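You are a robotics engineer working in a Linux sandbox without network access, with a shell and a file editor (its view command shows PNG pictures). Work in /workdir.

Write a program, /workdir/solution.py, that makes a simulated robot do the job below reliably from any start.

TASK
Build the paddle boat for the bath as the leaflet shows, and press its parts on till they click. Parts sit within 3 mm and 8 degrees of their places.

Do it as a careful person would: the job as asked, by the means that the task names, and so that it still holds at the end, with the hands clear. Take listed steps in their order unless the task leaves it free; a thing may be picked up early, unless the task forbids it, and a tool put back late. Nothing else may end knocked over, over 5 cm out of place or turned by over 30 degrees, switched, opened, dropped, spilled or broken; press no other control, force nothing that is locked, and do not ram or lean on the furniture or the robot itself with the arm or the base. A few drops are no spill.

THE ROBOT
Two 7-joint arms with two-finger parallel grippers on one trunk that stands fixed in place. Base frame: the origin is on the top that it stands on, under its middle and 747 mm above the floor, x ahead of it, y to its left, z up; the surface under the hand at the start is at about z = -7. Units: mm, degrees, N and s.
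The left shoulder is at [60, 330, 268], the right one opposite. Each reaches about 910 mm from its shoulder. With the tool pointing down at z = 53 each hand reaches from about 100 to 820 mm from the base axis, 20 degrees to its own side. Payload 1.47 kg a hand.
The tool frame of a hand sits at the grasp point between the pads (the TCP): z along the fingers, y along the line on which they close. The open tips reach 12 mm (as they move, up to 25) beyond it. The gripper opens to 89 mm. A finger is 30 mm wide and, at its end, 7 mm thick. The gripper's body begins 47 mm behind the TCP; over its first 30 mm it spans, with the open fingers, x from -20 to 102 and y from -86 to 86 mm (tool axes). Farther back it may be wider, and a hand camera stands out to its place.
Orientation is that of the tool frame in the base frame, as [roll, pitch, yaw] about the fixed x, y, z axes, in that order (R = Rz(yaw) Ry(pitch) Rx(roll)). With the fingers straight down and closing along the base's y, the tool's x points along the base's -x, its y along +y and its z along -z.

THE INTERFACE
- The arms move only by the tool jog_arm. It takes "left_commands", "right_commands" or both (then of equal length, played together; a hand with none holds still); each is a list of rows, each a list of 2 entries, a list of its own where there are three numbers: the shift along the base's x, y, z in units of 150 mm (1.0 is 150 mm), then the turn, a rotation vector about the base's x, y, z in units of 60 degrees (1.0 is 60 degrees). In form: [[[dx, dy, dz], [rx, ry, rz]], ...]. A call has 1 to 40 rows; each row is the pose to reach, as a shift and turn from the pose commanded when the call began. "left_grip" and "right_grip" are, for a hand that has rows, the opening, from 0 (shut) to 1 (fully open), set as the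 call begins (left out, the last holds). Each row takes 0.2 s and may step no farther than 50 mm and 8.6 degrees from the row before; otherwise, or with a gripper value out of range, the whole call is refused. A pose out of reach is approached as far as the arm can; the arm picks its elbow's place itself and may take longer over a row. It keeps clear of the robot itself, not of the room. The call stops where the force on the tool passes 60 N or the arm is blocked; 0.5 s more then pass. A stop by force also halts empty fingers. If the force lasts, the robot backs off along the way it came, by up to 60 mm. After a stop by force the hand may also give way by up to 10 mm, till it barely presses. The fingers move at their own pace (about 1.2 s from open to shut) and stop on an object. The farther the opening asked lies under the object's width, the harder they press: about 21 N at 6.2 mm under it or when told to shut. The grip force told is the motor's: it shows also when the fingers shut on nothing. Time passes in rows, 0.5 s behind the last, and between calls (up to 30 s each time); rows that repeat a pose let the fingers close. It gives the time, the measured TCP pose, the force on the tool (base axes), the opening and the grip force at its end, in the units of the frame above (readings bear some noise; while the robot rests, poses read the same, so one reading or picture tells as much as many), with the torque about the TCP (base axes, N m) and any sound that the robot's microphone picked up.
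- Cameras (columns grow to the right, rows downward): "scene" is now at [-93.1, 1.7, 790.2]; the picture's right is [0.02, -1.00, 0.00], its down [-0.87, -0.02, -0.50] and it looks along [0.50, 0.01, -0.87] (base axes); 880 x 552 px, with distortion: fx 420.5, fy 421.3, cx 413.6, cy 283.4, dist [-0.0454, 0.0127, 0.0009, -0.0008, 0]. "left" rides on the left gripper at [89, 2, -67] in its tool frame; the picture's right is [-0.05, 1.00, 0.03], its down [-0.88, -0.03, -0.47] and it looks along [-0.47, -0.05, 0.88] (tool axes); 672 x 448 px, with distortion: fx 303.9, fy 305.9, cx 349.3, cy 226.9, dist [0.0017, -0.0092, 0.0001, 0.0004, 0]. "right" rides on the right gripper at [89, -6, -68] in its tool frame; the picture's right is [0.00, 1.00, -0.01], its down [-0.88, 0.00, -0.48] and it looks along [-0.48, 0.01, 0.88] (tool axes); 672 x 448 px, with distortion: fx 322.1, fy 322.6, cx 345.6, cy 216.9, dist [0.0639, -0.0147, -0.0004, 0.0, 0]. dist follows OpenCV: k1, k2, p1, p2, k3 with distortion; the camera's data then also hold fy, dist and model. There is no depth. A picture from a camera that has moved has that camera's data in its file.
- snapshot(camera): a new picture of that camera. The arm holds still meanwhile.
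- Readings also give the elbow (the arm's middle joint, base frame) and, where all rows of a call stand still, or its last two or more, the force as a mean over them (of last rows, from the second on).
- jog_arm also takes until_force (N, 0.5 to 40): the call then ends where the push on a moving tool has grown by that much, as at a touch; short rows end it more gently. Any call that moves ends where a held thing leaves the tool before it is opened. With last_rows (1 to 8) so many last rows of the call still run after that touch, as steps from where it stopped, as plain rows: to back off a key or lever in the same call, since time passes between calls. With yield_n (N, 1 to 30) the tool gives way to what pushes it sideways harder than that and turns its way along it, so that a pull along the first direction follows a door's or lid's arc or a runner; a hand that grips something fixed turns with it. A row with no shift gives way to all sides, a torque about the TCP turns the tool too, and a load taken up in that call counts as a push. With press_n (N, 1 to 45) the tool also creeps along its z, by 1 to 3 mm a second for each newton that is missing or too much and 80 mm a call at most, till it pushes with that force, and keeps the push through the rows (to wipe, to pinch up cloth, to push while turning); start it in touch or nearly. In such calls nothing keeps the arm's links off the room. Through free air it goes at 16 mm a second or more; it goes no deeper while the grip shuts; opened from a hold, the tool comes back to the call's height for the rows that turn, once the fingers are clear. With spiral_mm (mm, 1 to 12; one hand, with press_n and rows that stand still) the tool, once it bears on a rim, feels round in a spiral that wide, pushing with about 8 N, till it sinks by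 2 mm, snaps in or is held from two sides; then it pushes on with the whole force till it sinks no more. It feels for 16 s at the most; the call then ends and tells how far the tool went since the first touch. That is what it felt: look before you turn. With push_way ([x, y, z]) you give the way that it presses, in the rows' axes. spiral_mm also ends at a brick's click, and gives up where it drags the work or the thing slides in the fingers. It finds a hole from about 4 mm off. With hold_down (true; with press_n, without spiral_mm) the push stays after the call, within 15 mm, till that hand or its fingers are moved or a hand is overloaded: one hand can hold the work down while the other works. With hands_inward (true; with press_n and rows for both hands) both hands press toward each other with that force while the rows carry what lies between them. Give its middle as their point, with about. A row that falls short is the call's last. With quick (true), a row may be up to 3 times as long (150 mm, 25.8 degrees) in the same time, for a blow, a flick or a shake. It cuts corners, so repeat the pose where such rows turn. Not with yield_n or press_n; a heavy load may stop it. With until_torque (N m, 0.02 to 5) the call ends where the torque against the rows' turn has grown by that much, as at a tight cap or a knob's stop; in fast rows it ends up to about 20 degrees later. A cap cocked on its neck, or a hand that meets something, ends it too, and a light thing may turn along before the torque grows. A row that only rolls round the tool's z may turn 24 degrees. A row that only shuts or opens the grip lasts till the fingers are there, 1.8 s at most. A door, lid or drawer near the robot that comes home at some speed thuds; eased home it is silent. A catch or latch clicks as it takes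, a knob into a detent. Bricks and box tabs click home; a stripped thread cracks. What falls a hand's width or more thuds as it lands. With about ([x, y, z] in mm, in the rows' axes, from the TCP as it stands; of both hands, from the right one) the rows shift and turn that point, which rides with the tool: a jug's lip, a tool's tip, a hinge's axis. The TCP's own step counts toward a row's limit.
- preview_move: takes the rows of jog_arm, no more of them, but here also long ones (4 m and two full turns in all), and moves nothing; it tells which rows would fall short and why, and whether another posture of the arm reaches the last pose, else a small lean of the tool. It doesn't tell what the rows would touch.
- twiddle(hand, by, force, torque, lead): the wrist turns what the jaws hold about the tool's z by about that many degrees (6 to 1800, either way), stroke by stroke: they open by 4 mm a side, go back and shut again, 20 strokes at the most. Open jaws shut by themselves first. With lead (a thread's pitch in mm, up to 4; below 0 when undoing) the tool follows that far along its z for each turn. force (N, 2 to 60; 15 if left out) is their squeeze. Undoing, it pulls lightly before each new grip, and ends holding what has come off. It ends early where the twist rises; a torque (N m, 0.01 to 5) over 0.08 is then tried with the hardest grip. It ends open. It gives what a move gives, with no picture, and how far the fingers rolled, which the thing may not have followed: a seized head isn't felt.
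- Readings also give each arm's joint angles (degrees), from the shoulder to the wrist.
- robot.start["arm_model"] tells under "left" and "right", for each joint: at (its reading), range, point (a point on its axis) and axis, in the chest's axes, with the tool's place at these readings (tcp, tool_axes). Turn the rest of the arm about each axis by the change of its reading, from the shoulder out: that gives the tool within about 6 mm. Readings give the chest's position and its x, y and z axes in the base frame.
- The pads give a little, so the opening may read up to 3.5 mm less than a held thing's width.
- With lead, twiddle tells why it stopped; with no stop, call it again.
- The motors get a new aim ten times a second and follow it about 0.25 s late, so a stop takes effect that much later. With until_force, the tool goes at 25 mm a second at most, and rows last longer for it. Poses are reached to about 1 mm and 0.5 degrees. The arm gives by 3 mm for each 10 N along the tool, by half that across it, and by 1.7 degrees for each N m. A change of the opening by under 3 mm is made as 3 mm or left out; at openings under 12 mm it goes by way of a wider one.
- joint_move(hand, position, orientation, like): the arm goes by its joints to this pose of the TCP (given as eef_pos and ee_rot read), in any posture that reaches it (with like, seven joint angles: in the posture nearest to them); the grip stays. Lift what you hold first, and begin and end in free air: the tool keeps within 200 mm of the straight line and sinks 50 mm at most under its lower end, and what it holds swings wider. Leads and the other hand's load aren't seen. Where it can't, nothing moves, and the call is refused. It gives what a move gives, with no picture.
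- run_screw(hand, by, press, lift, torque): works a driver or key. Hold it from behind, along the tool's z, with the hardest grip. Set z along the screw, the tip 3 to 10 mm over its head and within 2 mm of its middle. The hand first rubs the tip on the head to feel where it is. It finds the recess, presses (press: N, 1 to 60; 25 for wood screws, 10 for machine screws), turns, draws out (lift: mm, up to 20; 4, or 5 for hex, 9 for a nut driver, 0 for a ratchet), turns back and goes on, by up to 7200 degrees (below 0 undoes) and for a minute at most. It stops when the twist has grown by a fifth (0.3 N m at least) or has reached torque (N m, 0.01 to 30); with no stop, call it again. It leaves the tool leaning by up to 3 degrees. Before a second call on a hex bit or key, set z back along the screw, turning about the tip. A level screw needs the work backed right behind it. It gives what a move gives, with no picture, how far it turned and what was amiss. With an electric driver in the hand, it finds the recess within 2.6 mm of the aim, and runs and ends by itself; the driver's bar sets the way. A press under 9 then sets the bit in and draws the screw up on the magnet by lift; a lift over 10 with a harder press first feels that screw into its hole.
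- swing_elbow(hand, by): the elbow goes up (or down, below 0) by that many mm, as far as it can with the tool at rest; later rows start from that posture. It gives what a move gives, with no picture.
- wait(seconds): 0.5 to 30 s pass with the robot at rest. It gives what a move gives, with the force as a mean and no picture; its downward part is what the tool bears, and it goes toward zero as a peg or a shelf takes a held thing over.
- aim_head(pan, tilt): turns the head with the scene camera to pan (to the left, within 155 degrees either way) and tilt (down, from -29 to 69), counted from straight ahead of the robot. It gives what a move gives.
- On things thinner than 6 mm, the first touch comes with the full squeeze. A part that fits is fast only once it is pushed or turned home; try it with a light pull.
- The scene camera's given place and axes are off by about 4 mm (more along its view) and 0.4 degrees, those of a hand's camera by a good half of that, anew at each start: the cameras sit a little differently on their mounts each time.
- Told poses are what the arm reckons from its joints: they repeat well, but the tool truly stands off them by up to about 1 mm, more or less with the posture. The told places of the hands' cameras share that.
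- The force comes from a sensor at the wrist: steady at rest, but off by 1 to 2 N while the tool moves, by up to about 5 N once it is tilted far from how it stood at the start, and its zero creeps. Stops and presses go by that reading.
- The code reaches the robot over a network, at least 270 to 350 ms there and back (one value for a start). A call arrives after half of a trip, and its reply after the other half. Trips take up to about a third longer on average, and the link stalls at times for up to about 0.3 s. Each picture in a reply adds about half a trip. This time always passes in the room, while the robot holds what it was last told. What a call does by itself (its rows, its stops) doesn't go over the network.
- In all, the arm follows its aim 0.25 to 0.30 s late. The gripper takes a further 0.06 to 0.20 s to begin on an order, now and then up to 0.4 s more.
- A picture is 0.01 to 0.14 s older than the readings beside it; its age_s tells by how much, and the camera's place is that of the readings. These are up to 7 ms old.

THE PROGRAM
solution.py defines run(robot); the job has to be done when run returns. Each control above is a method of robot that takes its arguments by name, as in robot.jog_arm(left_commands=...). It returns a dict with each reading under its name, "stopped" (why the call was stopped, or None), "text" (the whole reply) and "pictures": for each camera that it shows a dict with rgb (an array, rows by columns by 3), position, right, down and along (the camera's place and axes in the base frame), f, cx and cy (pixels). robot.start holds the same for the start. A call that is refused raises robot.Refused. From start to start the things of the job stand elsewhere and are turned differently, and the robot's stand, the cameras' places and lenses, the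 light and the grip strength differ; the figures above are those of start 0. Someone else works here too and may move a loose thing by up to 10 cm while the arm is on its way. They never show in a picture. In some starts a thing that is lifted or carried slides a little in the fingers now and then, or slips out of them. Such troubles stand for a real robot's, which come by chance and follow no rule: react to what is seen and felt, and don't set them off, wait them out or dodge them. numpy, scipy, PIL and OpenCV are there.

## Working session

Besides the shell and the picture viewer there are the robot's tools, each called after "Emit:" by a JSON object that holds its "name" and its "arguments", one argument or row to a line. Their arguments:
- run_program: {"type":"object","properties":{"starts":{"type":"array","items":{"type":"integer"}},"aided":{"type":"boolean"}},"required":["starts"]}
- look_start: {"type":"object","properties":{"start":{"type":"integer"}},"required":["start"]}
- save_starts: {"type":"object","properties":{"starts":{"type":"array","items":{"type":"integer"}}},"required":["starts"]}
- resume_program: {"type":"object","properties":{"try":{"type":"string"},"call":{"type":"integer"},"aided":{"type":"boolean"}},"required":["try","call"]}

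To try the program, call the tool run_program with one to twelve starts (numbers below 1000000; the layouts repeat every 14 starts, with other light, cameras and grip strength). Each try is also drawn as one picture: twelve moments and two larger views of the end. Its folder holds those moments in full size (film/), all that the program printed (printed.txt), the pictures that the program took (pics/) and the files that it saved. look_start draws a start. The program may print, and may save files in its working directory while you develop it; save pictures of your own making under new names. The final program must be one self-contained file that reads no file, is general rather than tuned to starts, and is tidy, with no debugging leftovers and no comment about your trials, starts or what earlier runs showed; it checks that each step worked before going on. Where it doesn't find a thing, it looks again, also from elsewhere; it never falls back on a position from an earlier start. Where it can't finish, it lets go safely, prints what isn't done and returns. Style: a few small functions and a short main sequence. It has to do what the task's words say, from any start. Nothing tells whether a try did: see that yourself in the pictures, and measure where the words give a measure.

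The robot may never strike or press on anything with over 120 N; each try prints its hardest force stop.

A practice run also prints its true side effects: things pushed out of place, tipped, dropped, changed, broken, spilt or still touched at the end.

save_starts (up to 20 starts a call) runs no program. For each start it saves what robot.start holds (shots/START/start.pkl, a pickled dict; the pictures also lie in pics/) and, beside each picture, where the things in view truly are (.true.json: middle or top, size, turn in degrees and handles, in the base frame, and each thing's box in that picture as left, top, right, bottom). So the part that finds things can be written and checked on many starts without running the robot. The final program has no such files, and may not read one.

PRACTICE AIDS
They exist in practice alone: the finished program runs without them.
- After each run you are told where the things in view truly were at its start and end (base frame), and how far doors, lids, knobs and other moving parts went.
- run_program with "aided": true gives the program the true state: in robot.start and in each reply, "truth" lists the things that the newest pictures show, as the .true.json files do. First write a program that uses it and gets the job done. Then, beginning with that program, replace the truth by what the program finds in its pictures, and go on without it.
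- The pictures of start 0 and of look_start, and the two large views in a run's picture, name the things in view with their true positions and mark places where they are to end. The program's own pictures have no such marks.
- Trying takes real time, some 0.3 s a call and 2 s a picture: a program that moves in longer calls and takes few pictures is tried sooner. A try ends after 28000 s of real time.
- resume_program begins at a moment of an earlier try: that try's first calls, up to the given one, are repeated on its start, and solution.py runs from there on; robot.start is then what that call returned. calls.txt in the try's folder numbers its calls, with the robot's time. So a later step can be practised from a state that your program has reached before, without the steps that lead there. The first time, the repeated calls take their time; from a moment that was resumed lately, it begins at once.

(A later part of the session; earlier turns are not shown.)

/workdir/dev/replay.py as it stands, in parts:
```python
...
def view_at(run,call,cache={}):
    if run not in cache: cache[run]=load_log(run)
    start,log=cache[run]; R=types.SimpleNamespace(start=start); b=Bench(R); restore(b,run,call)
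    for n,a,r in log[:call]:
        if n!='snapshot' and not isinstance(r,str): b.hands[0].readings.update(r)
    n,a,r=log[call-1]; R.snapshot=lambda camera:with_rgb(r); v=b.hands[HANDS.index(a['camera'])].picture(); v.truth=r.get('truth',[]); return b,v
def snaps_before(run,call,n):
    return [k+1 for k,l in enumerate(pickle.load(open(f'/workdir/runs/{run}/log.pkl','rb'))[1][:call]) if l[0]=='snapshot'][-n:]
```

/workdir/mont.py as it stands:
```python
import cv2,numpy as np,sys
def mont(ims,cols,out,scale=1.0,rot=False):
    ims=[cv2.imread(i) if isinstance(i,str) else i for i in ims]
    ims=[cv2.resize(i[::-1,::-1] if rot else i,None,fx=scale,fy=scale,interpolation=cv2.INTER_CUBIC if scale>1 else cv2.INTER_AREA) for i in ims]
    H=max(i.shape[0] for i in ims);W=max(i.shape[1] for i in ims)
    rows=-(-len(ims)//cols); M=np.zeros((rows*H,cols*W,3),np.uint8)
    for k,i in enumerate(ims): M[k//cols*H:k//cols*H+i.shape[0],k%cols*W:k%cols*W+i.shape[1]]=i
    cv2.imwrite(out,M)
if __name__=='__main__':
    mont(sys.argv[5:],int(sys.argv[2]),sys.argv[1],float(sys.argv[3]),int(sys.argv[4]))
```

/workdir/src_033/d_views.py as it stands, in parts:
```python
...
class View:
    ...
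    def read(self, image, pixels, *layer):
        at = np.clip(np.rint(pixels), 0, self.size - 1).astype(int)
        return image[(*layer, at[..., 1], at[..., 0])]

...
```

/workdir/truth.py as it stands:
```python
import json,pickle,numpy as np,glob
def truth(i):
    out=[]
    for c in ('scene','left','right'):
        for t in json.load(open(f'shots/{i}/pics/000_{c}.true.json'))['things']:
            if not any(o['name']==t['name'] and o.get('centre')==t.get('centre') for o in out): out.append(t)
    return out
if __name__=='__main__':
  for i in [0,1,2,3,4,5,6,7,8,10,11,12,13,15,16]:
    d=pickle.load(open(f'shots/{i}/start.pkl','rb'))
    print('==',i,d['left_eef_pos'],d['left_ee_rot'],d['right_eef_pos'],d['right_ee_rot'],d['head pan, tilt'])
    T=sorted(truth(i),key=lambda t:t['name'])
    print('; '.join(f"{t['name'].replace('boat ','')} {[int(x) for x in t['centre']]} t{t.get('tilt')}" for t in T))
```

View /workdir/runs/033_start68/film.png

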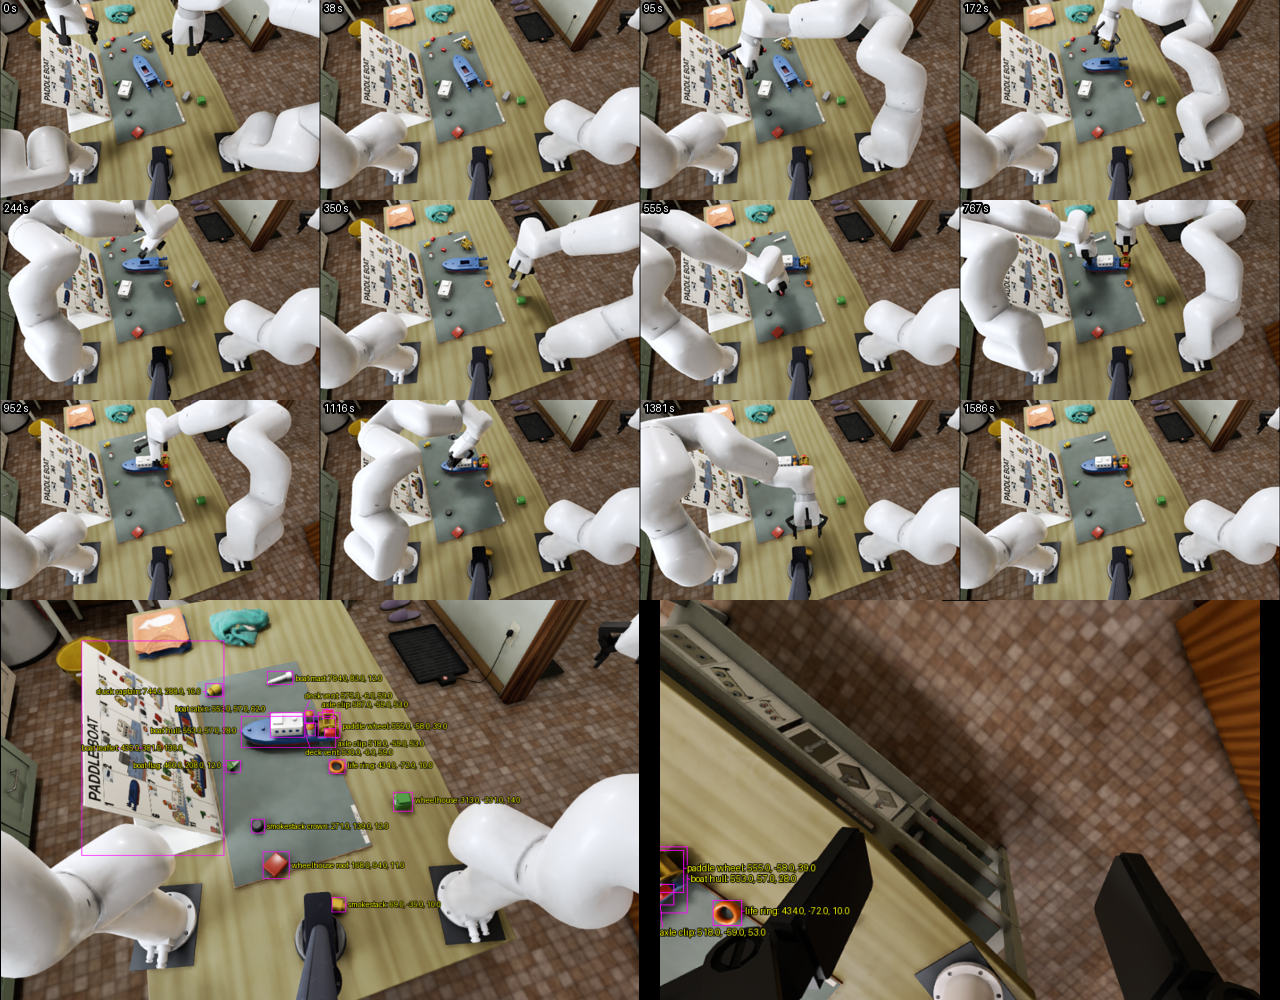

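```bash
cd /workdir && cat src/k_grasps.py src/f_arm.py
```

```text
# ---------------------------------------------------------------- choosing a grasp

HOVER = 75
ON_SIDE = pose(turn=(0, 90, 0))
Stop = namedtuple("Stop", "cost tool above opening")
Plan = namedtuple("Plan", "cost hand width pick goal place")
NO_PLAN = Plan(np.inf, *[None] * 5)


def pad_poses(hold, scale):
    """Tool poses that put the pads on a hold that closes along y, each with a cost for a poor contact."""
    points, reach = np.insert(hold.points * scale, 1, 0, 1), fingertip(hold.width * scale)
    for tilt, depth, aside in grid(range(-170, 181, 10), [4, 5, 6.5, 8, 10, 12.5, 16], [-11, -8, -4, 0, 4, 8, 11]):
        turned = pose(turn=(0, 180 + tilt, 0))
        x, _, z = (points @ turned[:3, :3]).T
        covered = z < z.min() + depth - 1.5
        middle = x[covered].mean() + aside
        covered &= np.abs(x - middle) < 13
        if covered.any():
            cost = hold.cost + 40 / (norm(np.ptp(points[covered], axis=0)) + 4) + 50 / depth + 0.4 * abs(aside)
            yield turned @ pose((middle, 0, z.min() + depth - reach)), cost


def fits_in_hand(shape, grip, width):
    """Whether nothing of a gripped shape sticks into the fingers, the palm or the camera."""
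    x, y, z = ((shape.edge[::len(shape.edge) // 400 + 1] - grip[:3, 3]) @ grip[:3, :3]).T
    in_finger = (np.abs(x) < 18.5) & (np.abs(np.abs(y) - width / 2 - 5) < 4) & (z < fingertip(width) + 2.5)
    return not np.any(in_finger | ((x > -48) & (z < -44)))


def grasps(bench, part, hold, goal):
    """Tool poses in a part's frame that grip it from above or aslant, with their costs."""
    level = np.cross(part.at[2, :3] + goal[2, :3], UP)
    first = np.degrees(np.arctan2(level[1], level[0])) if norm(level) > 0.14 else 0
    pads, costs = map(np.array, zip(*pad_poses(hold, bench.scale)))
    frame = pose(hold.frame[:3, 3] * (bench.scale - 1)) @ hold.frame
    grips = np.concatenate([yawed(way - 90) @ frame @ pads @ yawed(flip) for flip in (0, 180)
                            for way in (first + np.arange(0, 180, 15) if hold.way is None else [hold.way])])
    tools = part.at @ grips
    costs = np.resize(costs, len(grips)) + (lean(-tools) / 25) ** 2 + (lean(-tools) / 50) ** 8
    costs += 2 * bench.restless * np.sin((tools[:, :3, :3] * bench.random.normal(size=(3, 3))).sum((1, 2))) ** 2
    keep = (lean(-tools) < 76) & (np.abs(tools[:, 2, 1]) < hold.slope)
    keep[keep] = [fits_in_hand(part.shape, grip, hold.width * bench.scale) for grip in grips[keep]]
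    return grips[keep], costs[keep]


def visits(space, tools, width, spare=(7, 16)):
    """What it costs to come straight down to each of some tool poses, the postures above, and the openings."""
    openings, costs = np.minimum(np.add(width, spare), FULL_OPENING), np.full((len(tools), 2), np.inf)
    hands = [box_points(hand_boxes(width, opening)) for opening in openings]
    free = np.flatnonzero(space.hand_gaps(tools, hands[0], slice(1))[:, 0] > -0.5)
    for k, points in enumerate(hands):
        gaps = np.maximum(space.hand_gaps(tools[free], points), 0)
        costs[free, k] = np.exp(-gaps / 1.3) @ [20, 20, 10, 5, 3, 3] + 5 * (k == 0)
    above, arm_costs = np.zeros((len(tools), 7)), np.full(len(tools), np.inf)
    for swivel in (0, -45, 45):
        if len(free):
            below, miss = space.arm.solve(tools[free], swivel=swivel)
            above[free], miss_above = space.arm.solve(pose(UP * HOVER) @ space.arm.drawn_back(tools[free]), below)
            room, reached = np.zeros(len(free)), np.maximum(miss, miss_above) < 1
            room[reached] = np.hstack([space.link_gaps(some[reached], width) for some in (below, above[free])]).min(1)
            arm_costs[free] = np.where(room > 5, space.arm.strain(below) + 60 * np.exp(-room / 8), np.inf)
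            free = free[reached & (room <= 5)]
    return Stop(costs.min(1) + arm_costs, tools, above, openings[costs.argmin(1)])


def plan_with(bench, hand, part, hold, goals, goal_costs, upright):
    """The best way to take a part by some hold to one of some poses, with the tool about so many degrees upright."""
    grips, costs = grasps(bench, part, hold, goals[0])
    if not len(grips):
        return NO_PLAN
    space, width = Space(bench, hand, PARKED, [part]), hold.width * bench.scale
    picks = visits(space, part.at @ grips, width)
    slant = np.degrees(np.arccos(np.clip(-grips[:, :3, 2] @ goals[:, 2, :3].T, -1, 1)))
    pairs = (costs + picks.cost)[:, None] + goal_costs + (slant / upright) ** 2
    corners = np.insert(box_corners(hand_boxes(width, width)).reshape(-1, 3), 3, 1, 1)
    lowest = np.array([(goal[2] @ grips @ corners.T).min(1) for goal in goals]).T
    pairs[(slant > min(5.2 * upright, 76)) | (lowest < bench.board[2, 3])] = np.inf
    best, cost = cheapest(pairs.ravel(), lambda some: visits(
        space, goals[some % len(goals)] @ grips[some // len(goals)], width).cost, 1000)
    if cost == np.inf:
        return NO_PLAN
    i, k = divmod(best, len(goals))
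    place = visits(space, goals[k] @ grips[[i]], width)
    return Plan(cost, hand, width, Stop(*(v[i] for v in picks)), goals[k], Stop(*(v[0] for v in place)))


def best_plan(bench, part, goals, goal_costs=0, upright=25, hands=None):
    best = NO_PLAN
    for hold, hand in itertools.product(part.kind.holds, hands or bench.hands):
        if hold.cost < best.cost and norm((part.middle - hand.arm.shoulder)[:2]) < 950:
            best = least([best, plan_with(bench, hand, part, hold, np.array(goals), goal_costs, upright)])
    return best


def awkward(hand, points):
    """A cost for points that are too near to an arm, or too far from this one, to reach straight down."""
    reach, gap = (norm((points - each.arm.shoulder)[..., :2], axis=-1) for each in (hand, hand.other))
    return (np.maximum([(330 - reach) / 20, (reach - 570) / 30, (240 - gap) / 6], 0) ** 2).sum(0)


def fitters(bench, part, site):
    """The hands that may fit a part: for a clip, only the one at the stern, as the other holds the bow."""
    return [bench.hands[int(site[1, 0] > 0)]] if part.name == "clip" else bench.hands


def plan_fitting(bench, part, upright):
    seat, middle = bench.seat(part) @ pose(UP * part.step.drop), part.shape.middle
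    goals = [seat @ yawed(yaw) @ pose(middle, (0, spin, 0)) @ pose(-middle)
             for yaw in range(0, 360, part.kind.turn or 15)
             for spin in (range(-40, 41, 10) if part.name == "wheel" else [0])]
    return best_plan(bench, part, goals, 0, upright, fitters(bench, part, bench.hull.at))


def free_poses(bench, part, site, ways):
    """Poses in which a part, turned in some ways, rests on free spots beside the hull's site, and their costs."""
    work_room = apply(site, grid(range(-150, 151, 20), range(-70, 71, 20), [0]))
    things = cKDTree(np.r_[bench.obstacles([part])[:, :2], work_room[:, :2]])

    def badness(points):
        reach = [awkward(hand, points) + awkward(hand, apply(site, part.step.place))
                 for hand in fitters(bench, part, site)]
        return np.min(reach, 0) + 150 * np.exp((min(part.shape.radius, 30) - things.query(points[..., :2])[0]) / 15)

    spots = apply(bench.board, grid(range(-300, 301, 15), range(-135, 136, 15), [0]))
    costs = badness(spots) + norm(spots - part.middle, axis=1) / 100
    chosen = {i for hand in bench.hands for i in spread_out(spots, costs + awkward(hand, spots), 4, 70)}
    poses, costs = zip(*((resting(part.shape, yawed(yaw) @ turned, spots[i]), costs[i])
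                         for i in chosen for turned in ways for yaw in range(0, 360, 30)))
    return np.array(poses), costs + badness(np.array([apply(at, UP * 80) for at in poses])) / 2


def plan_staging(bench, part, site, urge=100):
    """A way to stand a part on a free spot or to lay it handier for that; each further move costs some urge."""
    sides = [ON_SIDE @ yawed(roll) for roll in range(0, 360, 90)]
    stages = [[pose()]] + [sides] * bool(lean(part.at) > 135) + [[part.at]] * bool(lean(part.at) > 50)
    plan, nearer = NO_PLAN, []
    for further, ways in enumerate(stages):
        if plan.cost > further * urge:
            poses, costs = free_poses(bench, part, site, ways)
            if further:
                ways_back = (best_plan(bench, part.imagined(at), poses, costs) for at in nearer)
                handy = next((back.goal for back in ways_back if back.cost < np.inf), None)
                costs += [further * (urge + 50) - 60 * np.array_equal(at, handy) for at in poses]
            plan, nearer = least([plan, best_plan(bench, part, poses, costs)]), poses[np.argsort(costs)[:12:3]]
    return plan


def plan_handover(bench, giver, flag):
    """The cost of two plans: to hold the flag upright by its ends, and to set it down from there by its pennant."""
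    standing, costs = (np.r_[each, each] for each in free_poses(bench, flag, bench.hull.at, [pose()]))
    taker, length = giver.other, 24 * bench.scale
    by_ends = pose(UP * length / 2, (np.copysign(90, flag.at[2, 1]), 0, 0)) @ pose((10, 0, 3 - fingertip(length)))
    by_ends = np.repeat([by_ends, by_ends @ yawed(180)], len(standing) // 2, 0)
    by_pennant = pose((-27.5, 0, 5 + fingertip(0))) @ DOWN
    shown = pose(UP * 140) @ standing @ by_ends
    offered = pose(UP * HOVER) @ giver.arm.drawn_back(shown) @ inverse(by_ends)
    own, other = (Space(bench, hand, PARKED, [flag]) for hand in (giver, taker))
    stops = [visits(own, flag.at @ by_ends, length), visits(own, shown, length),
             *(visits(other, at @ by_pennant, 0, (20, 20)) for at in (offered, standing))]
    arms = zip(giver.arm.balls(stops[1].above, 0), taker.arm.balls(taker.arm.solve(*stops[2][1:3])[0], 0))
    costs += [60 * np.exp(-min(ball_gap(a[:-7], b), ball_gap(a, b[:-7])) / 15) for a, b in arms]
    costs += 60 * np.maximum(shown[:, 1, 2] * np.sign(giver.arm.shoulder[1]), 0)
    costs += sum(stop.cost for stop in stops) + bench.restless * bench.random.random(len(costs))
    i = costs.argmin()
    pick, show, take, place = (Stop(*(v[i] for v in stop)) for stop in stops)
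    return costs[i], Plan(0, giver, length, pick, offered[i], show), Plan(0, taker, 2.6, take, standing[i], place)


def hull_sites(bench):
    """Level poses on the board where one hand reaches the bow and the other the stern, with their costs."""
    sites = np.array([pose(spot) @ yawed(side + yaw) for side in (-90, 90) for yaw in range(-45, 46, 15)
                      for spot in apply(bench.board, grid(range(-300, 301, 20), range(-130, 131, 20), [0]))])

    def at_sites(points):
        return np.einsum("nij,kj->nki", sites[:, :3, :3], points * bench.scale) + sites[:, None, :3, 3]

    sites = sites[bench.inside_board(at_sites(grid([-68, 112], [-30, 30], [0]))).min(1) > 10]
    ends = at_sites(grid([-113, 103], [0], [0]))
    left, right = (awkward(hand, ends) for hand in bench.hands)
    costs = (left + right[:, ::-1]).min(1) + 0.2 * (left + right).sum(1) + 8 * sites[:, 0, 0] ** 2
    costs += 20 * np.exp((apply(inverse(bench.leaflet), ends)[..., 1].max(1) + 70) / 25)
    costs += 20 * np.exp((200 - norm(ends, axis=2).min(1)) / 25)
    costs += np.array([apart(site, bench.hull.at) for site in sites]) @ [1 / 200, 1 / 90]
    return sites, costs


def crowding(bench, part, sites):
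    """How far a part reaches into the room that the hands need round the hull at some sites."""
    local = (inverse(sites) @ np.r_[part.middle, 1])[..., :2]
    return part.shape.radius + 40 - norm(np.maximum(np.abs(local) - np.multiply([118, 40], bench.scale), 0), axis=-1)


def choose_site(bench):
    """The best site for the hull, counting the parts that would have to make way."""
    sites, costs = hull_sites(bench)
    parts = bench.loose()
    blocking = np.array([crowding(bench, part, sites) > 0 for part in parts])
    clearing = functools.cache(lambda k: best_plan(bench, parts[k], [parts[k].at]).cost / 20)
    best, cost = cheapest(costs + 5 * blocking.sum(0),
                          lambda some: [sum(map(clearing, np.flatnonzero(blocking[:, i]))) for i in some], 5)
    if cost == np.inf:
        raise Failed("no room to build the boat")
    return sites[best]


# ---------------------------------------------------------------- arm and gripper models

class Arm:
    """Kinematics of one arm, for many postures (in degrees) at once."""

    def __init__(self, model, chest):
        self.zero = np.array(model["at"], float)
        self.low, self.high = np.array(model["range"], float).T + [[5], [-5]]
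        self.points = apply(chest, model["point"])
        self.axes = unit(model["axis"]) @ chest[:3, :3].T
        self.tool = pose(model["tcp"])
        self.tool[:3, :3] = Rotation.from_matrix(np.transpose(model["tool_axes"])).as_matrix()
        self.tool = chest @ self.tool
        self.shoulder = self.points[0]

    def forward(self, postures):
        """Tool poses, and the places and axes of the joints."""
        angles = np.radians(np.atleast_2d(postures) - self.zero)[..., None, None]
        turn, shift = np.tile(np.eye(3), (len(angles), 1, 1)), 0
        points, axes = [], []
        for k, (point, axis) in enumerate(zip(self.points, self.axes)):
            points.append(turn @ point + shift)
            axes.append(turn @ axis)
            spin = np.cross(np.eye(3), axis)
            turn = turn @ (np.eye(3) + np.sin(angles[:, k]) * spin + (1 - np.cos(angles[:, k])) * (spin @ spin))
            shift = points[-1] - turn @ point
        tools = np.tile(np.eye(4), (len(angles), 1, 1))
        tools[:, :3, :3], tools[:, :3, 3] = turn, shift
        return tools @ self.tool, np.stack(points, 1), np.stack(axes, 1)

    def first_guess(self, tools, swivel):
        """Postures that face the given tool poses."""
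        out = tools[:, :3, 3] - 200 * tools[:, :3, 2] - self.shoulder
        postures = np.tile([0.0, 15, swivel, 110, 0, 55, 0], (len(tools), 1))
        postures[:, 0] = np.degrees(np.arctan2(out[:, 1], out[:, 0])) * np.sign(self.axes[0, 2])
        now, _, axes = self.forward(postures)
        rest = Rotation.from_matrix(tools[:, :3, :3] @ now[:, :3, :3].transpose(0, 2, 1)).as_quat()
        postures[:, 6] = np.degrees(2 * np.arctan2((rest[:, :3] * axes[:, 6]).sum(1), rest[:, 3]))
        return postures

    def solve(self, tools, postures=None, swivel=0):
        """Postures for some tool poses, near given ones or with the elbow up, and by how much they miss."""
        fresh = postures is None
        postures = self.first_guess(tools, swivel) if fresh else np.array(np.atleast_2d(postures), float)
        ease = np.array([1, 1, 0.15, 1, 1, 1, 1])
        for damping in np.geomspace(80, 4, 22 if fresh else 10):
            now, points, axes = self.forward(postures)
            twist = np.cross(now[:, :3, :3], tools[:, :3, :3], axis=1).sum(2) / 2
            miss = np.c_[tools[:, :3, 3] - now[:, :3, 3], 300 * twist]
            slopes = np.dstack([np.cross(axes, now[:, None, :3, 3] - points), 300 * axes]) * ease[:, None]
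            pull = np.linalg.solve(slopes.transpose(0, 2, 1) @ slopes + damping ** 2 * np.eye(6), miss[..., None])
            postures += np.clip(np.degrees(slopes @ pull)[..., 0] * ease, -25, 25)
            if fresh:
                postures[:, 6] = (postures[:, 6] + 180) % 360 - 180
            postures[:, :6] = np.clip(postures, self.low, self.high)[:, :6]
        beyond = np.abs(postures - np.clip(postures, self.low, self.high)).max(1)
        return postures, norm(miss, axis=1) + 5 * beyond

    def balls(self, postures, width):
        """Balls (x, y, z, radius) that cover the arm: the column's four first, the gripper's seven last."""
        tools, points, axes = self.forward(postures)
        shoulder, _, upper, elbow, wrist, _, flange = points.transpose(1, 0, 2)
        forearm = axes[:, 4] * ((wrist - elbow) * axes[:, 4]).sum(1, keepdims=True)
        knob = flange - axes[:, 6] * ((flange - wrist) * axes[:, 6]).sum(1, keepdims=True)
        balls = [(shoulder - k * UP, 64) for k in (240, 160, 80, 0)]
        balls += [(shoulder + k * axes[:, 1], 74) for k in (-55, 55)]
        balls += [(shoulder + k * (upper - shoulder), 70) for k in (0.3, 0.55, 0.8)]
        balls += [(elbow + k * axes[:, 3], 60) for k in (-50, 50)]
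        balls += [(wrist - k * forearm, 56) for k in (0.8, 0.6, 0.4, 0.2)]
        balls += [(wrist, 68), (knob, 52), ((knob + flange) / 2, 50), (flange, 48)]
        gripper = [(0, 0, -120, 70), (0, 0, -60, 65), (85, 0, -80, 50)]
        gripper += [(0, side * width / 2, z, 35 - z) for z in (-20, 10) for side in (-1, 1)]
        balls += [(tools[:, :3] @ [x, y, z, 1], radius) for x, y, z, radius in gripper]
        return np.stack([np.c_[at, np.full(len(at), radius)] for at, radius in balls], 1)

    def drawn_back(self, tools):
        """Tool poses drawn back so that fingers which are under a part or at an arm's foot can go straight up."""
        at_foot = norm(np.abs(tools[..., :2, 3]) - np.abs(self.shoulder[:2]), axis=-1) < 145
        out = tools.copy()
        out[..., 3] -= tools[..., 2] * np.maximum(16 * np.abs(tools[..., 2, 1]), 45 * at_foot)[..., None]
        return out

    def strain(self, postures):
        """A cost that grows toward the joints' limits, behind the post, a stretched elbow and a straight wrist."""
        slack = np.minimum(postures - self.low, self.high - postures)
        inward, elbow, wrist = postures[:, [0, 3, 5]].T
        return (20 * np.exp(-np.maximum(slack, 0) / 6).sum(1) + 0.03 * np.abs(postures[:, [2, 4]]).sum(1)
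                + 0.1 * np.maximum(inward - 100, 0) ** 2 + 0.02 * np.maximum(50 - elbow, 0) ** 2
                + 15 * np.exp(-(wrist / 12) ** 2))


def fingertip(width):
    """How far the fingers reach beyond the TCP at some opening."""
    return np.sqrt(55 ** 2 - (width / 2 - 9) ** 2) - 30


def hand_boxes(width, opening):
    """Boxes (lower and upper corners) round the half y > 0 of a hand whose jaws move between two widths."""
    inner, outer, tip = width / 2, opening / 2, fingertip(min(max(18, width), opening))
    return np.array([[(-15.5, inner, tip - 18), (15.5, outer + 7.5, tip)],
                     [(-15.5, inner, tip - 36), (15.5, outer + 11, tip - 18)],
                     [(-15.5, inner, tip - 50), (15.5, outer + 22, tip - 36)],
                     [(-18, inner, -77), (18, outer + 42, tip - 50)],
                     [(-22, 0, -77), (22, 52, -47)],
                     [(-43, 0, -160), (43, 57, -77)],
                     [(-59, 0, -160), (-43, 30, -98)],
                     [(0, 0, -112), (108, 30, -52)]])


def box_corners(boxes):
    """The corners of some boxes and of their mirror images."""
    corners = boxes[:, :1] + grid([0, 1], [0, 1], [0, 1]) * (boxes[:, 1:] - boxes[:, :1])
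    return np.r_[corners, corners * [1, -1, 1]]


def box_points(boxes):
    """Points all over some boxes and their mirror images, closer together on small ones."""
    points = []
    for low, high in boxes:
        counts = np.ceil((high - low) / np.clip((high - low).max() / 6, 4, 12)).astype(int) + 1
        shares = grid(*(np.linspace(0, 1, count) for count in counts))
        points.append(low + shares[(shares[:, 0] % 1 == 0) | (shares[:, 2] == 1)] * (high - low))
    return np.concatenate(points + [half * [1, -1, 1] for half in points])


def finger_plate(width, tip, corner, near, far):
    plate = block(width, tip + 40, [(0, -abs(far - near) / 2), (0, abs(far - near) / 2)], BLACK, corner, y=tip / 2 - 20)
    return moved(plate, (0.3, (near + far) / 2, -1.8), (90, 0, 0))


FULL_OPENING, PAD_GIVE = 88.8, 0.6
ARM_GIVE = 0.6  # mm for each newton
OPEN_FINGERS = Shape([finger_plate(width, tip, corner, side * near, side * far) for side in (-1, 1)
                      for width, tip, corner, near, far in
                      ((29, 12.3, 2.4, 44.4, 46.1), (30.7, 13, 2.2, 46.1, 51.6), (30.7, -3.9, 0.3, 51.6, 52.3))])
```

```bash
cd /workdir; cat dev/all.py dev/replay.py dev/common.py | head -120; ls runs/033_start68/pics | tail -12; ls runs/033_start58/pics | tail -14
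```

```text
import glob,os
os.environ.setdefault('OMP_NUM_THREADS','1'); os.environ.setdefault('OPENBLAS_NUM_THREADS','1')
for f in sorted(glob.glob('/workdir/src/*.py'))+['/workdir/dev/common.py']: exec(compile(open(f).read(),f,'exec'))
from truth import truth
np.set_printoptions(suppress=True,precision=2,linewidth=200)
IDS=sorted(int(d) for d in os.listdir('/workdir/shots') if os.path.exists(f'/workdir/shots/{d}/start.pkl'))
exec(open('/workdir/dev/replay.py').read())
def load_log(run):
    d=f'/workdir/runs/{run}'; start,log=pickle.load(open(d+'/log.pkl','rb'))
    for c,p in start['pictures'].items(): p['rgb']=cv2.imread(f'{d}/pics/000_{c}.png')[...,::-1]
    files=sorted([f for f in glob.glob(d+'/pics/*.png') if not os.path.basename(f).startswith('000')],key=lambda f:int(os.path.basename(f).split('_')[0]))
    snaps=[l for l in log if l[0]=='snapshot']
    assert len(files)==len(snaps),(len(files),len(snaps))
    for f,l in zip(files,snaps): l[2]['file']=f
    return start,log
def with_rgb(reply):
    return {**reply,'pictures':{c:{**p,'rgb':cv2.imread(reply['file'])[...,::-1]} for c,p in reply['pictures'].items()}}
def load_views(run,which=None):
    """bench with calibrated hands and the views of a run"""
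    start,log=load_log(run); R=types.SimpleNamespace(start=start); b=Bench(R); V=[]; n=0
    for k,(name,a,reply) in enumerate(log):
        if isinstance(reply,str): continue
        if name=='snapshot':
            if which is None or n in which:
                R.snapshot=lambda camera:with_rgb(reply); v=b.hands[HANDS.index(a['camera'])].picture(); v.truth=reply.get('truth',[]); v.call=k+1; v.n=n; V.append(v)
            n+=1
        else: b.hands[0].readings.update(reply)
    return b,V
def all_truth(V):
    out=[]
    for v in V[::-1]:
        for t in v.truth:
            if 'centre' in t and not any(o['name']==t['name'] and norm(np.subtract(o['centre'],t['centre']))<20 for o in out): out.append(t)
    return out
class End(BaseException): pass
class Replay:
    class Refused(Exception): pass
    def __init__(s,run,stop=None): s.start,s.log=load_log(run); s.k=0; s.stop=stop or len(s.log)
    def __getattr__(s,name):
        def call(**k):
            if s.k>=s.stop: raise End()
            n,a,reply=s.log[s.k]; s.k+=1
            if n!=name or set(a)!=set(k): print('DIVERGED at',s.k,n,a,name,k); raise End()
            if isinstance(reply,str): raise s.Refused(reply)
            return with_rgb(reply) if n=='snapshot' else reply
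        return call
def restore(b,run,call=None):
    S=pickle.load(open(f'/workdir/runs/{run}/states.pkl','rb')); k=max([c for c in S if call is None or c<=call] or [min(S)])
    s,b.board,b.leaflet,parts,hands=S[k]; b.move_boat(parts[0][0]@np.diag([s/b.scale]*3+[1]))
    for p,(a,m) in zip(b.parts,parts): p.at,p.mounted=a,m
    for h,v in zip(b.hands,hands): h.told_mount,h.mount,h.tint=v
def view_at(run,call,cache={}):
    if run not in cache: cache[run]=load_log(run)
    start,log=cache[run]; R=types.SimpleNamespace(start=start); b=Bench(R); restore(b,run,call)
    for n,a,r in log[:call]:
        if n!='snapshot' and not isinstance(r,str): b.hands[0].readings.update(r)
    n,a,r=log[call-1]; R.snapshot=lambda camera:with_rgb(r); v=b.hands[HANDS.index(a['camera'])].picture(); v.truth=r.get('truth',[]); return b,v
def snaps_before(run,call,n):
    return [k+1 for k,l in enumerate(pickle.load(open(f'/workdir/runs/{run}/log.pkl','rb'))[1][:call]) if l[0]=='snapshot'][-n:]
import sys,glob,pickle,types,time
sys.path.insert(0,'/workdir')
from mont import mont
NAMES={'boat hull':'hull','ballast block':'ballast','paddle wheel':'wheel','life ring':'ring','boat cabin':'cabin','axle clip':'clip','deck vent':'vent','wheelhouse':'wheelhouse','smokestack':'stack','wheelhouse roof':'roof','smokestack crown':'crown','duck captain':'duck','boat mast':'mast','boat flag':'flag'}
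def draw(view,shape,at,size=300,others=(),text=None):
    pts,n,w=outline(view,shape,at,others); px=view.project(apply(at,pts))[0]
    if len(px)<3: return np.zeros((size,size,3),np.uint8)
    c=(px.min(0)+px.max(0))/2; r=(px.max(0)-px.min(0)).max()*0.6+4; k=size/2/r
    M=np.array([[k,0,size/2-k*c[0]],[0,k,size/2-k*c[1]]])
    im=cv2.warpAffine(view.rgb[...,::-1].copy(),M,(size,size),flags=cv2.INTER_CUBIC)
    for p in px*k+M[:,2]: cv2.circle(im,(int(round(p[0])),int(round(p[1]))),1 if size>250 else 0,(255,0,255),-1)
    if text: cv2.putText(im,text,(2,12),0,0.4,(0,0,0),3); cv2.putText(im,text,(2,12),0,0.4,(255,255,255),1)
    return im
def truth_error(part,T):
    ts=[t for t in T if NAMES.get(t['name'])==part.name]
    if not ts or part.at is None: return None,None
    mid=part.shape.middle.copy()
    if part.name=='duck': mid[0]=0
    c=apply(part.at,mid); t=min(ts,key=lambda t:norm(c-t['centre']))
    return c-t['centre'],t
def survey_offline(run):
    b,V=load_views(run); n=8 if run<'011' else 10
    learn_cameras(b,V[:n]); find_board(b,V[:n]); find_leaflet(b,V[:n])
    for v in V[n:]: v.hand.develop(v)
    measure_hull(b,V[n+8:n+11])
    return b,V[:n+11]
741_right.json
741_right.png
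743_right.json
743_right.png
747_right.json
747_right.png
749_right.json
749_right.png
751_right.json
751_right.png
756_left.json
756_left.png
929_left.json
929_left.png
932_left.json
932_left.png
935_left.json
935_left.png
940_right.json
940_right.png
948_right.json
948_right.png
950_right.json
950_right.png
953_right.json
953_right.png
```

```bash
cd /workdir && cat src/d_views.py; grep -n "vent" runs/033_start63/trace.txt | grep -v "settle vent 0.[0-3]" | cut -c1-170 | head -50
```

```text
# ---------------------------------------------------------------- pictures and edge fitting

class View:
    """An undistorted picture with its camera's pose and the things that may hide others in it."""

    def __init__(self, picture):
        self.matrix = np.array([[picture["f"], 0, picture["cx"]],
                                [0, picture.get("fy", picture["f"]), picture["cy"]], [0, 0, 1.0]])
        self.size = np.array(picture["rgb"].shape[1::-1])
        maps = cv2.initUndistortRectifyMap(self.matrix, np.array(picture.get("dist", [0.0] * 5), float),
                                           None, self.matrix, tuple(self.size), cv2.CV_32F)
        self.rgb = cv2.remap(np.ascontiguousarray(picture["rgb"]), *maps, cv2.INTER_CUBIC,
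                             borderMode=cv2.BORDER_REPLICATE)
        self.lab = cv2.GaussianBlur(cv2.cvtColor(np.float32(self.rgb) / 255, cv2.COLOR_RGB2Lab), (0, 0), 0.6)
        self.camera = pose(picture["position"])
        axes = np.c_[picture["right"], picture["down"], picture["along"]]
        self.camera[:3, :3] = Rotation.from_matrix(axes).as_matrix()
        self.open, self.fingers, self.robot = np.ones(self.rgb.shape[:2], bool), [], []
        self.colours = self.odd = self.edges = self.hand = self.tool = None

    @property
    def eye(self):
        return self.camera[:3, 3]

    def project(self, points):
        """Pixels and depths."""
        local = (points - self.eye) @ self.camera[:3, :3] @ self.matrix.T
        depth = np.maximum(local[..., 2], 1.0)
        return local[..., :2] / depth[..., None], depth

    def read(self, image, pixels, *layer):
        at = np.clip(np.rint(pixels), 0, self.size - 1).astype(int)
        return image[(*layer, at[..., 1], at[..., 0])]

    def cover(self, bodies):
        """Leaves out the parts of the picture that some convex bodies hide."""
        self.open = np.ones(self.rgb.shape[:2], bool)
        for pixels, depth in map(self.project, bodies):
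            if depth.min() > 10:
                cv2.fillConvexPoly(self.open.view(np.uint8), cv2.convexHull(np.int32(pixels)), 0)

    def shows(self, pixels):
        return ((pixels > 4) & (pixels < self.size - 5)).all(-1) & self.read(self.open, pixels)


def hidden(eye, points, things):
    """Which points lie behind one of the (shape, pose) pairs."""
    out = np.zeros(len(points), bool)
    for shape, at in things:
        origin = apply(inverse(at), eye)
        rays = apply(inverse(at), points) - origin
        near = norm(np.cross(unit(rays), shape.middle - origin), axis=1) < shape.radius
        rays = np.float32(rays[near] - 1.5 * unit(rays[near]))
        faces = shape.faces - origin
        offset = (faces[:, 0] * shape.normals).sum(1)
        front = offset < -1e-6
        behind = rays @ np.float32(shape.normals[front] / offset[front, None]).T > 1
        for k in range(3):
            behind &= rays @ np.float32(unit(np.cross(faces[front, k], faces[front, k - 1]))).T > 0
        out[near] |= behind.any(1)
    return out


def outline(view, shape, at, others=(), most=4000, silhouette=False):
    """The edge points of a shape that show in a view, their normals in the picture, and their weights."""
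    facing = np.einsum("nkj,nj->nk", shape.edge_sides, unit(apply(inverse(at), view.eye) - shape.edge))
    rim = facing[:, 0] * facing[:, 1] < 0
    i = np.flatnonzero(rim | ((facing.min(1) > 0.15) & (shape.edge_sharp | shape.edge_marked)))
    stride = 1 + len(i) // most
    i = i[::stride]
    bulge = unit(shape.edge_sides[i].sum(1))
    seen = view.shows(view.project(apply(at, shape.edge[i]))[0])
    probes = apply(at, shape.edge[i] + 0.2 * bulge)[seen]
    seen[seen] = ~hidden(view.eye, probes + silhouette * (probes - view.eye), [(shape, at), *others])
    i, bulge = i[seen], bulge[seen]
    pixels = view.project(apply(at, shape.edge[i]))[0]
    run = view.project(apply(at, shape.edge[i] + shape.edge_run[i]))[0] - pixels
    outward = view.project(apply(at, shape.edge[i] + bulge))[0] - pixels
    across = run[:, ::-1] * [1, -1]
    normals = unit(np.where((rim & ~shape.edge_sharp)[i, None], outward, across))
    normals *= np.where((normals * outward).sum(1) < 0, -1, 1)[:, None]
    weights = stride * shape.edge_length[i] * np.abs((across * normals).sum(1))
    return shape.edge[i], normals, weights * np.where((rim | shape.edge_marked)[i], 1, 0.2)


def find_edges(view, pixels, normals, span):
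    """For each pixel, how far along its normal the likeliest edge lies, and how clear it is (0 to 1)."""
    steps = np.arange(-span - 1, span + 1.01, 0.5)
    line = pixels[:, None] + steps[:, None] * normals[:, None]
    along = (normals[:, ::-1] * [1, -1])[:, None]
    strips = [cv2.remap(view.lab, np.float32(line + k * along), None, cv2.INTER_CUBIC,
                        borderMode=cv2.BORDER_REPLICATE) for k in (-1, 0, 1)]
    mean = sum(strips) / 3
    slope = norm(mean[:, 2:] - mean[:, :-2], axis=2)
    sideways = norm(strips[2] - strips[0], axis=2)[:, 2:-2] / 2
    before, here, after = slope[:, :-2], slope[:, 1:-1], slope[:, 2:]
    clear = here ** 2 / (here ** 2 + 9) * ((here >= before) & (here > after) & (sideways < 0.6 * here))
    best = np.arange(len(line)), (clear * here ** 0.3 * np.exp(-(steps[2:-2] / span) ** 2)).argmax(1)
    bend = np.minimum(before[best] + after[best] - 2 * here[best], -1e-6)
    return steps[2:-2][best[1]] + np.clip((before[best] - after[best]) / bend / 4, -0.25, 0.25), clear[best]


def fit(views, shape, at, doubt, others=(), spans=(6, 4, 2.5, 2), frame=None, focus=None, silhouette=False):
    """Moves a shape till its edges lie on those of the views; gives its pose and the share that agree.

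    doubt: how far it may be off, as shift (3), turn (3) and size (in percent) in the given frame.
    focus: a point of the shape around which the edges count most.
    """
    frame = pose(apply(at, shape.middle)) if frame is None else frame
    local, free = inverse(frame) @ at, np.flatnonzero(doubt)
    basis = np.eye(7)[free] * np.array(doubt, float)[free, None]

    def placed(x):
        v = x @ basis
        return frame @ pose(v[:3], v[3:6]) @ np.diag([1 + v[6] / 100] * 3 + [1]) @ local

    def misses(x):
        now = placed(x)
        return np.concatenate([(v.project(apply(now, p))[0] * n).sum(1) - aim for v, p, n, aim in pairs])

    x = np.zeros(len(free))
    for span in spans:
        pairs, weights, clarity = [], [], []
        for view in views:
            points, normals, weight = outline(view, shape, placed(x), others, silhouette=silhouette)
            if len(points) > 8:
                pixels = view.project(apply(placed(x), points))[0]
                offset, clear = find_edges(view, pixels, normals, span)
                pairs.append((view, points, normals, (pixels * normals).sum(1) + offset))
                weights.append(weight if focus is None else weight / (1 + ((points - focus) ** 2).sum(1) / 900))
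                clarity.append(clear)
        if not pairs:
            return at, 0.0
        weights, clarity = np.concatenate(weights), np.concatenate(clarity)
        for _ in range(4):
            miss = misses(x)
            slopes = np.array([(misses(x + d) - miss) / 1e-3 for d in np.eye(len(x)) * 1e-3])
            trust = 0.3 * weights * clarity / (1 + (miss / (0.35 * span)) ** 2) ** 2
            x = x - np.linalg.solve((slopes * trust) @ slopes.T + np.eye(len(x)), (slopes * trust) @ miss + x)
    return placed(x), np.average(clarity * np.exp(-misses(x) ** 2 / 1.5), weights=weights + 1e-9)
2:65    search vent 26 0.26 err [-0.3  1.8 -3.7] lean 86/155
10:65    settle vent 0.78 [0.9 1.2 0.9] [-2.2  0.  -2. ] err [ 0.1 -0.7 -0.2] lean 85/83
12:65    search vent 26 0.26 err [-3.6 -1.3 -2.1] lean 86/155
14:93    search vent 13 0.36 err [0.5 1.9 1. ] lean 94/155
15:124    search vent 13 0.35 err [0.4 1.6 0.7] lean 91/155
16:155    search vent 13 0.25 err [-0.   2.5 -2.3] lean 85/155
17:186    search vent 13 0.29 err [ 134.  -172.4  -10.5] lean 83/83
18:217    search vent 13 0.42 err [-0.1 -3.1 -3.4] lean 88/155
26:227    search vent 4 0.28 err [0.5 3.3 4.3] lean 79/155
27:227 FAILED the vent is not to be found ['persist', 'place_hull', 'locate']
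32:256    search vent 4 0.79 err [ 0.7 -0.7 -0.4] lean 84/84
33:256    search vent 4 0.32 err [-1.1 -3.1 -0.7] lean 84/155
41:270 TAKE vent left cost 39 (8,1) lean 44/40 w 22.0 [421.4 193.7  13.1] L84 -> [334.9 624.8   3.2] L0 t 645.6
42:273    grip_part vent 0.86 [-0.5 -0.1  0. ] [-0.  0. -0.] err [-0.1 -0.4  0.1] lean 84/84
43:282    follow_held vent 0.72 [ 0.1 -0.1  0. ] [0. 0. 0.] err [ 0.1 -0.2  0. ] lean 0/1
154:547 CHECKPOINT vent
155:561 TAKE vent left cost 13 (0,4) lean 0/0 w 22.0 [335.2 624.6  19.6] L0 -> [295.1  85.4  37.8] L0 t 1219.9
156:563    grip_part vent 0.76 [0.2 0.1 0. ] [0. 0. 0.] err [ 0.5 -0.4  0.6] lean 0/0
157:572    follow_held vent 0.79 [-0.6  0.2  0.2] [0. 0. 0.] err [ 0.2  0.4 -0.8] lean 0/0
160:574    follow_held vent 0.74 [-0.1 -0.   0.1] [-0. -0. -0.] err [ 0.   0.7 -0.7] lean 0/0
164:577    follow_held vent 0.71 [-0.1 -0.   0.1] [0. 0. 0.] err [-0.7 -0.2  0.2] lean 0/0
177:598 CHECKPOINT vent
178:626    search vent 13 0.36 err [0.4 1.6 0.8] lean 94/155
179:657    search vent 13 0.39 err [0.4 1.9 0.4] lean 91/155
180:688    search vent 13 0.27 err [-0.1  2.3 -1.9] lean 87/155
181:719    search vent 13 0.29 err [-117.9  594.3  -49.1] lean 85/0
182:750    search vent 13 0.41 err [-0.1 -4.2 -5.5] lean 89/155
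190:768    search vent 7 0.50 err [ 42.5 340.1 -39.8] lean 78/0
191:768 FAILED the vent is not to be found ['persist', 'mount', 'locate']
193:772 CHECKPOINT vent
195:789    search vent 7 0.52 err [ 20.6 143.3   9.7] lean 89/0
197:804    search vent 7 0.46 err [ -7.9 -11.9   0. ] lean 81/155
205:821    search vent 7 0.30 err [-15.6  47.8  75.9] lean 87/0
206:850    search vent 13 0.43 err [ 0.1 -3.7 -1.2] lean 74/155
214:868    search vent 7 0.48 err [ 42.5 341.  -39.5] lean 78/0
216:885    search vent 7 0.55 err [ 19.8 147.7  11.5] lean 90/0
217:885 FAILED the vent is not to be found ['persist', 'mount', 'locate']
219:889 CHECKPOINT vent
221:904    search vent 7 0.24 err [ 1.6 -1.   2.8] lean 92/155
222:932    search vent 13 0.45 err [ 10.  154.9  68.7] lean 82/0
224:948    search vent 7 0.27 err [-1.3 -7.8  0.4] lean 88/155
225:979    search vent 13 0.42 err [0.9 1.6 3.4] lean 89/155
233:997    search vent 7 0.40 err [ 79.1 106.6  76.3] lean 89/0
235:1012    search vent 7 0.32 err [-3.  -8.1  3. ] lean 87/155
236:1012 FAILED the vent is not to be found ['persist', 'mount', 'locate']
238:1016 CHECKPOINT vent
246:1032    search vent 7 0.52 err [ 42.6 341.  -39.7] lean 77/0
248:1049    search vent 7 0.53 err [ 19.9 147.4  11.2] lean 90/0
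250:1064    search vent 7 0.36 err [-3.1 -7.4  0.7] lean 87/155
251:1094    search vent 13 0.31 err [-119.9  554.9  -49.6] lean 85/0
```

Emit:
{"name": "save_starts", "arguments": {
  "starts": [2002,2004,2006,2008,2010,2014,2016,2018,2020,2022,2024,2028,2030,2032,2034,2036,2038,2042,2056,2070]
}}

```text
shots/2002: start.pkl, pics/000_scene.true.json, pics/000_right.true.json, pics/000_left.true.json
shots/2004: start.pkl, pics/000_scene.true.json, pics/000_right.true.json, pics/000_left.true.json
shots/2006: start.pkl, pics/000_scene.true.json, pics/000_right.true.json, pics/000_left.true.json
shots/2008: start.pkl, pics/000_scene.true.json, pics/000_right.true.json, pics/000_left.true.json
shots/2010: start.pkl, pics/000_scene.true.json, pics/000_right.true.json, pics/000_left.true.json
shots/2014: start.pkl, pics/000_scene.true.json, pics/000_right.true.json, pics/000_left.true.json
shots/2016: start.pkl, pics/000_scene.true.json, pics/000_right.true.json, pics/000_left.true.json
shots/2018: start.pkl, pics/000_scene.true.json, pics/000_right.true.json, pics/000_left.true.json
shots/2020: start.pkl, pics/000_scene.true.json, pics/000_right.true.json, pics/000_left.true.json
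shots/2022: start.pkl, pics/000_scene.true.json, pics/000_right.true.json, pics/000_left.true.json
shots/2024: start.pkl, pics/000_scene.true.json, pics/000_right.true.json, pics/000_left.true.json
shots/2028: start.pkl, pics/000_scene.true.json, pics/000_right.true.json, pics/000_left.true.json
shots/2030: start.pkl, pics/000_scene.true.json, pics/000_right.true.json, pics/000_left.true.json
shots/2032: start.pkl, pics/000_scene.true.json, pics/000_right.true.json, pics/000_left.true.json
shots/2034: start.pkl, pics/000_scene.true.json, pics/000_right.true.json, pics/000_left.true.json
shots/2036: start.pkl, pics/000_scene.true.json, pics/000_right.true.json, pics/000_left.true.json
shots/2038: start.pkl, pics/000_scene.true.json, pics/000_right.true.json, pics/000_left.true.json
shots/2042: start.pkl, pics/000_scene.true.json, pics/000_right.true.json, pics/000_left.true.json
shots/2056: start.pkl, pics/000_scene.true.json, pics/000_right.true.json, pics/000_left.true.json
shots/2070: start.pkl, pics/000_scene.true.json, pics/000_right.true.json, pics/000_left.true.json
```

```bash
cd /workdir; cat truth.py; cat > dev/t94.py <<'E'
exec(open('dev/all.py').read())
run=sys.argv[1]; calls=[c for a in sys.argv[2:] for c in snaps_before(run,int(a.split(':')[0]),int((a+':1').split(':')[1]))]
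ims=[]
for c in calls:
    b,v=view_at(run,c); im=v.rgb[...,::-1].copy(); cv2.putText(im,f'{c} {v.hand.name}',(5,20),0,0.7,(255,0,255),2); ims.append(im)
if len(ims)%2: ims.append(0*ims[0])
cv2.imwrite('v/a.png',np.vstack([np.hstack(ims[i:i+2]) for i in range(0,len(ims),2)]))
E
python3 dev/t94.py 033_start68 621:5 601; cp v/a.png v/b.png; python3 dev/t94.py 033_start58 739:2 741 885 887 890
```

```text
import json,pickle,numpy as np,glob
def truth(i):
    out=[]
    for c in ('scene','left','right'):
        for t in json.load(open(f'shots/{i}/pics/000_{c}.true.json'))['things']:
            if not any(o['name']==t['name'] and o.get('centre')==t.get('centre') for o in out): out.append(t)
    return out
if __name__=='__main__':
  for i in [0,1,2,3,4,5,6,7,8,10,11,12,13,15,16]:
    d=pickle.load(open(f'shots/{i}/start.pkl','rb'))
    print('==',i,d['left_eef_pos'],d['left_ee_rot'],d['right_eef_pos'],d['right_ee_rot'],d['head pan, tilt'])
    T=sorted(truth(i),key=lambda t:t['name'])
    print('; '.join(f"{t['name'].replace('boat ','')} {[int(x) for x in t['centre']]} t{t.get('tilt')}" for t in T))
```

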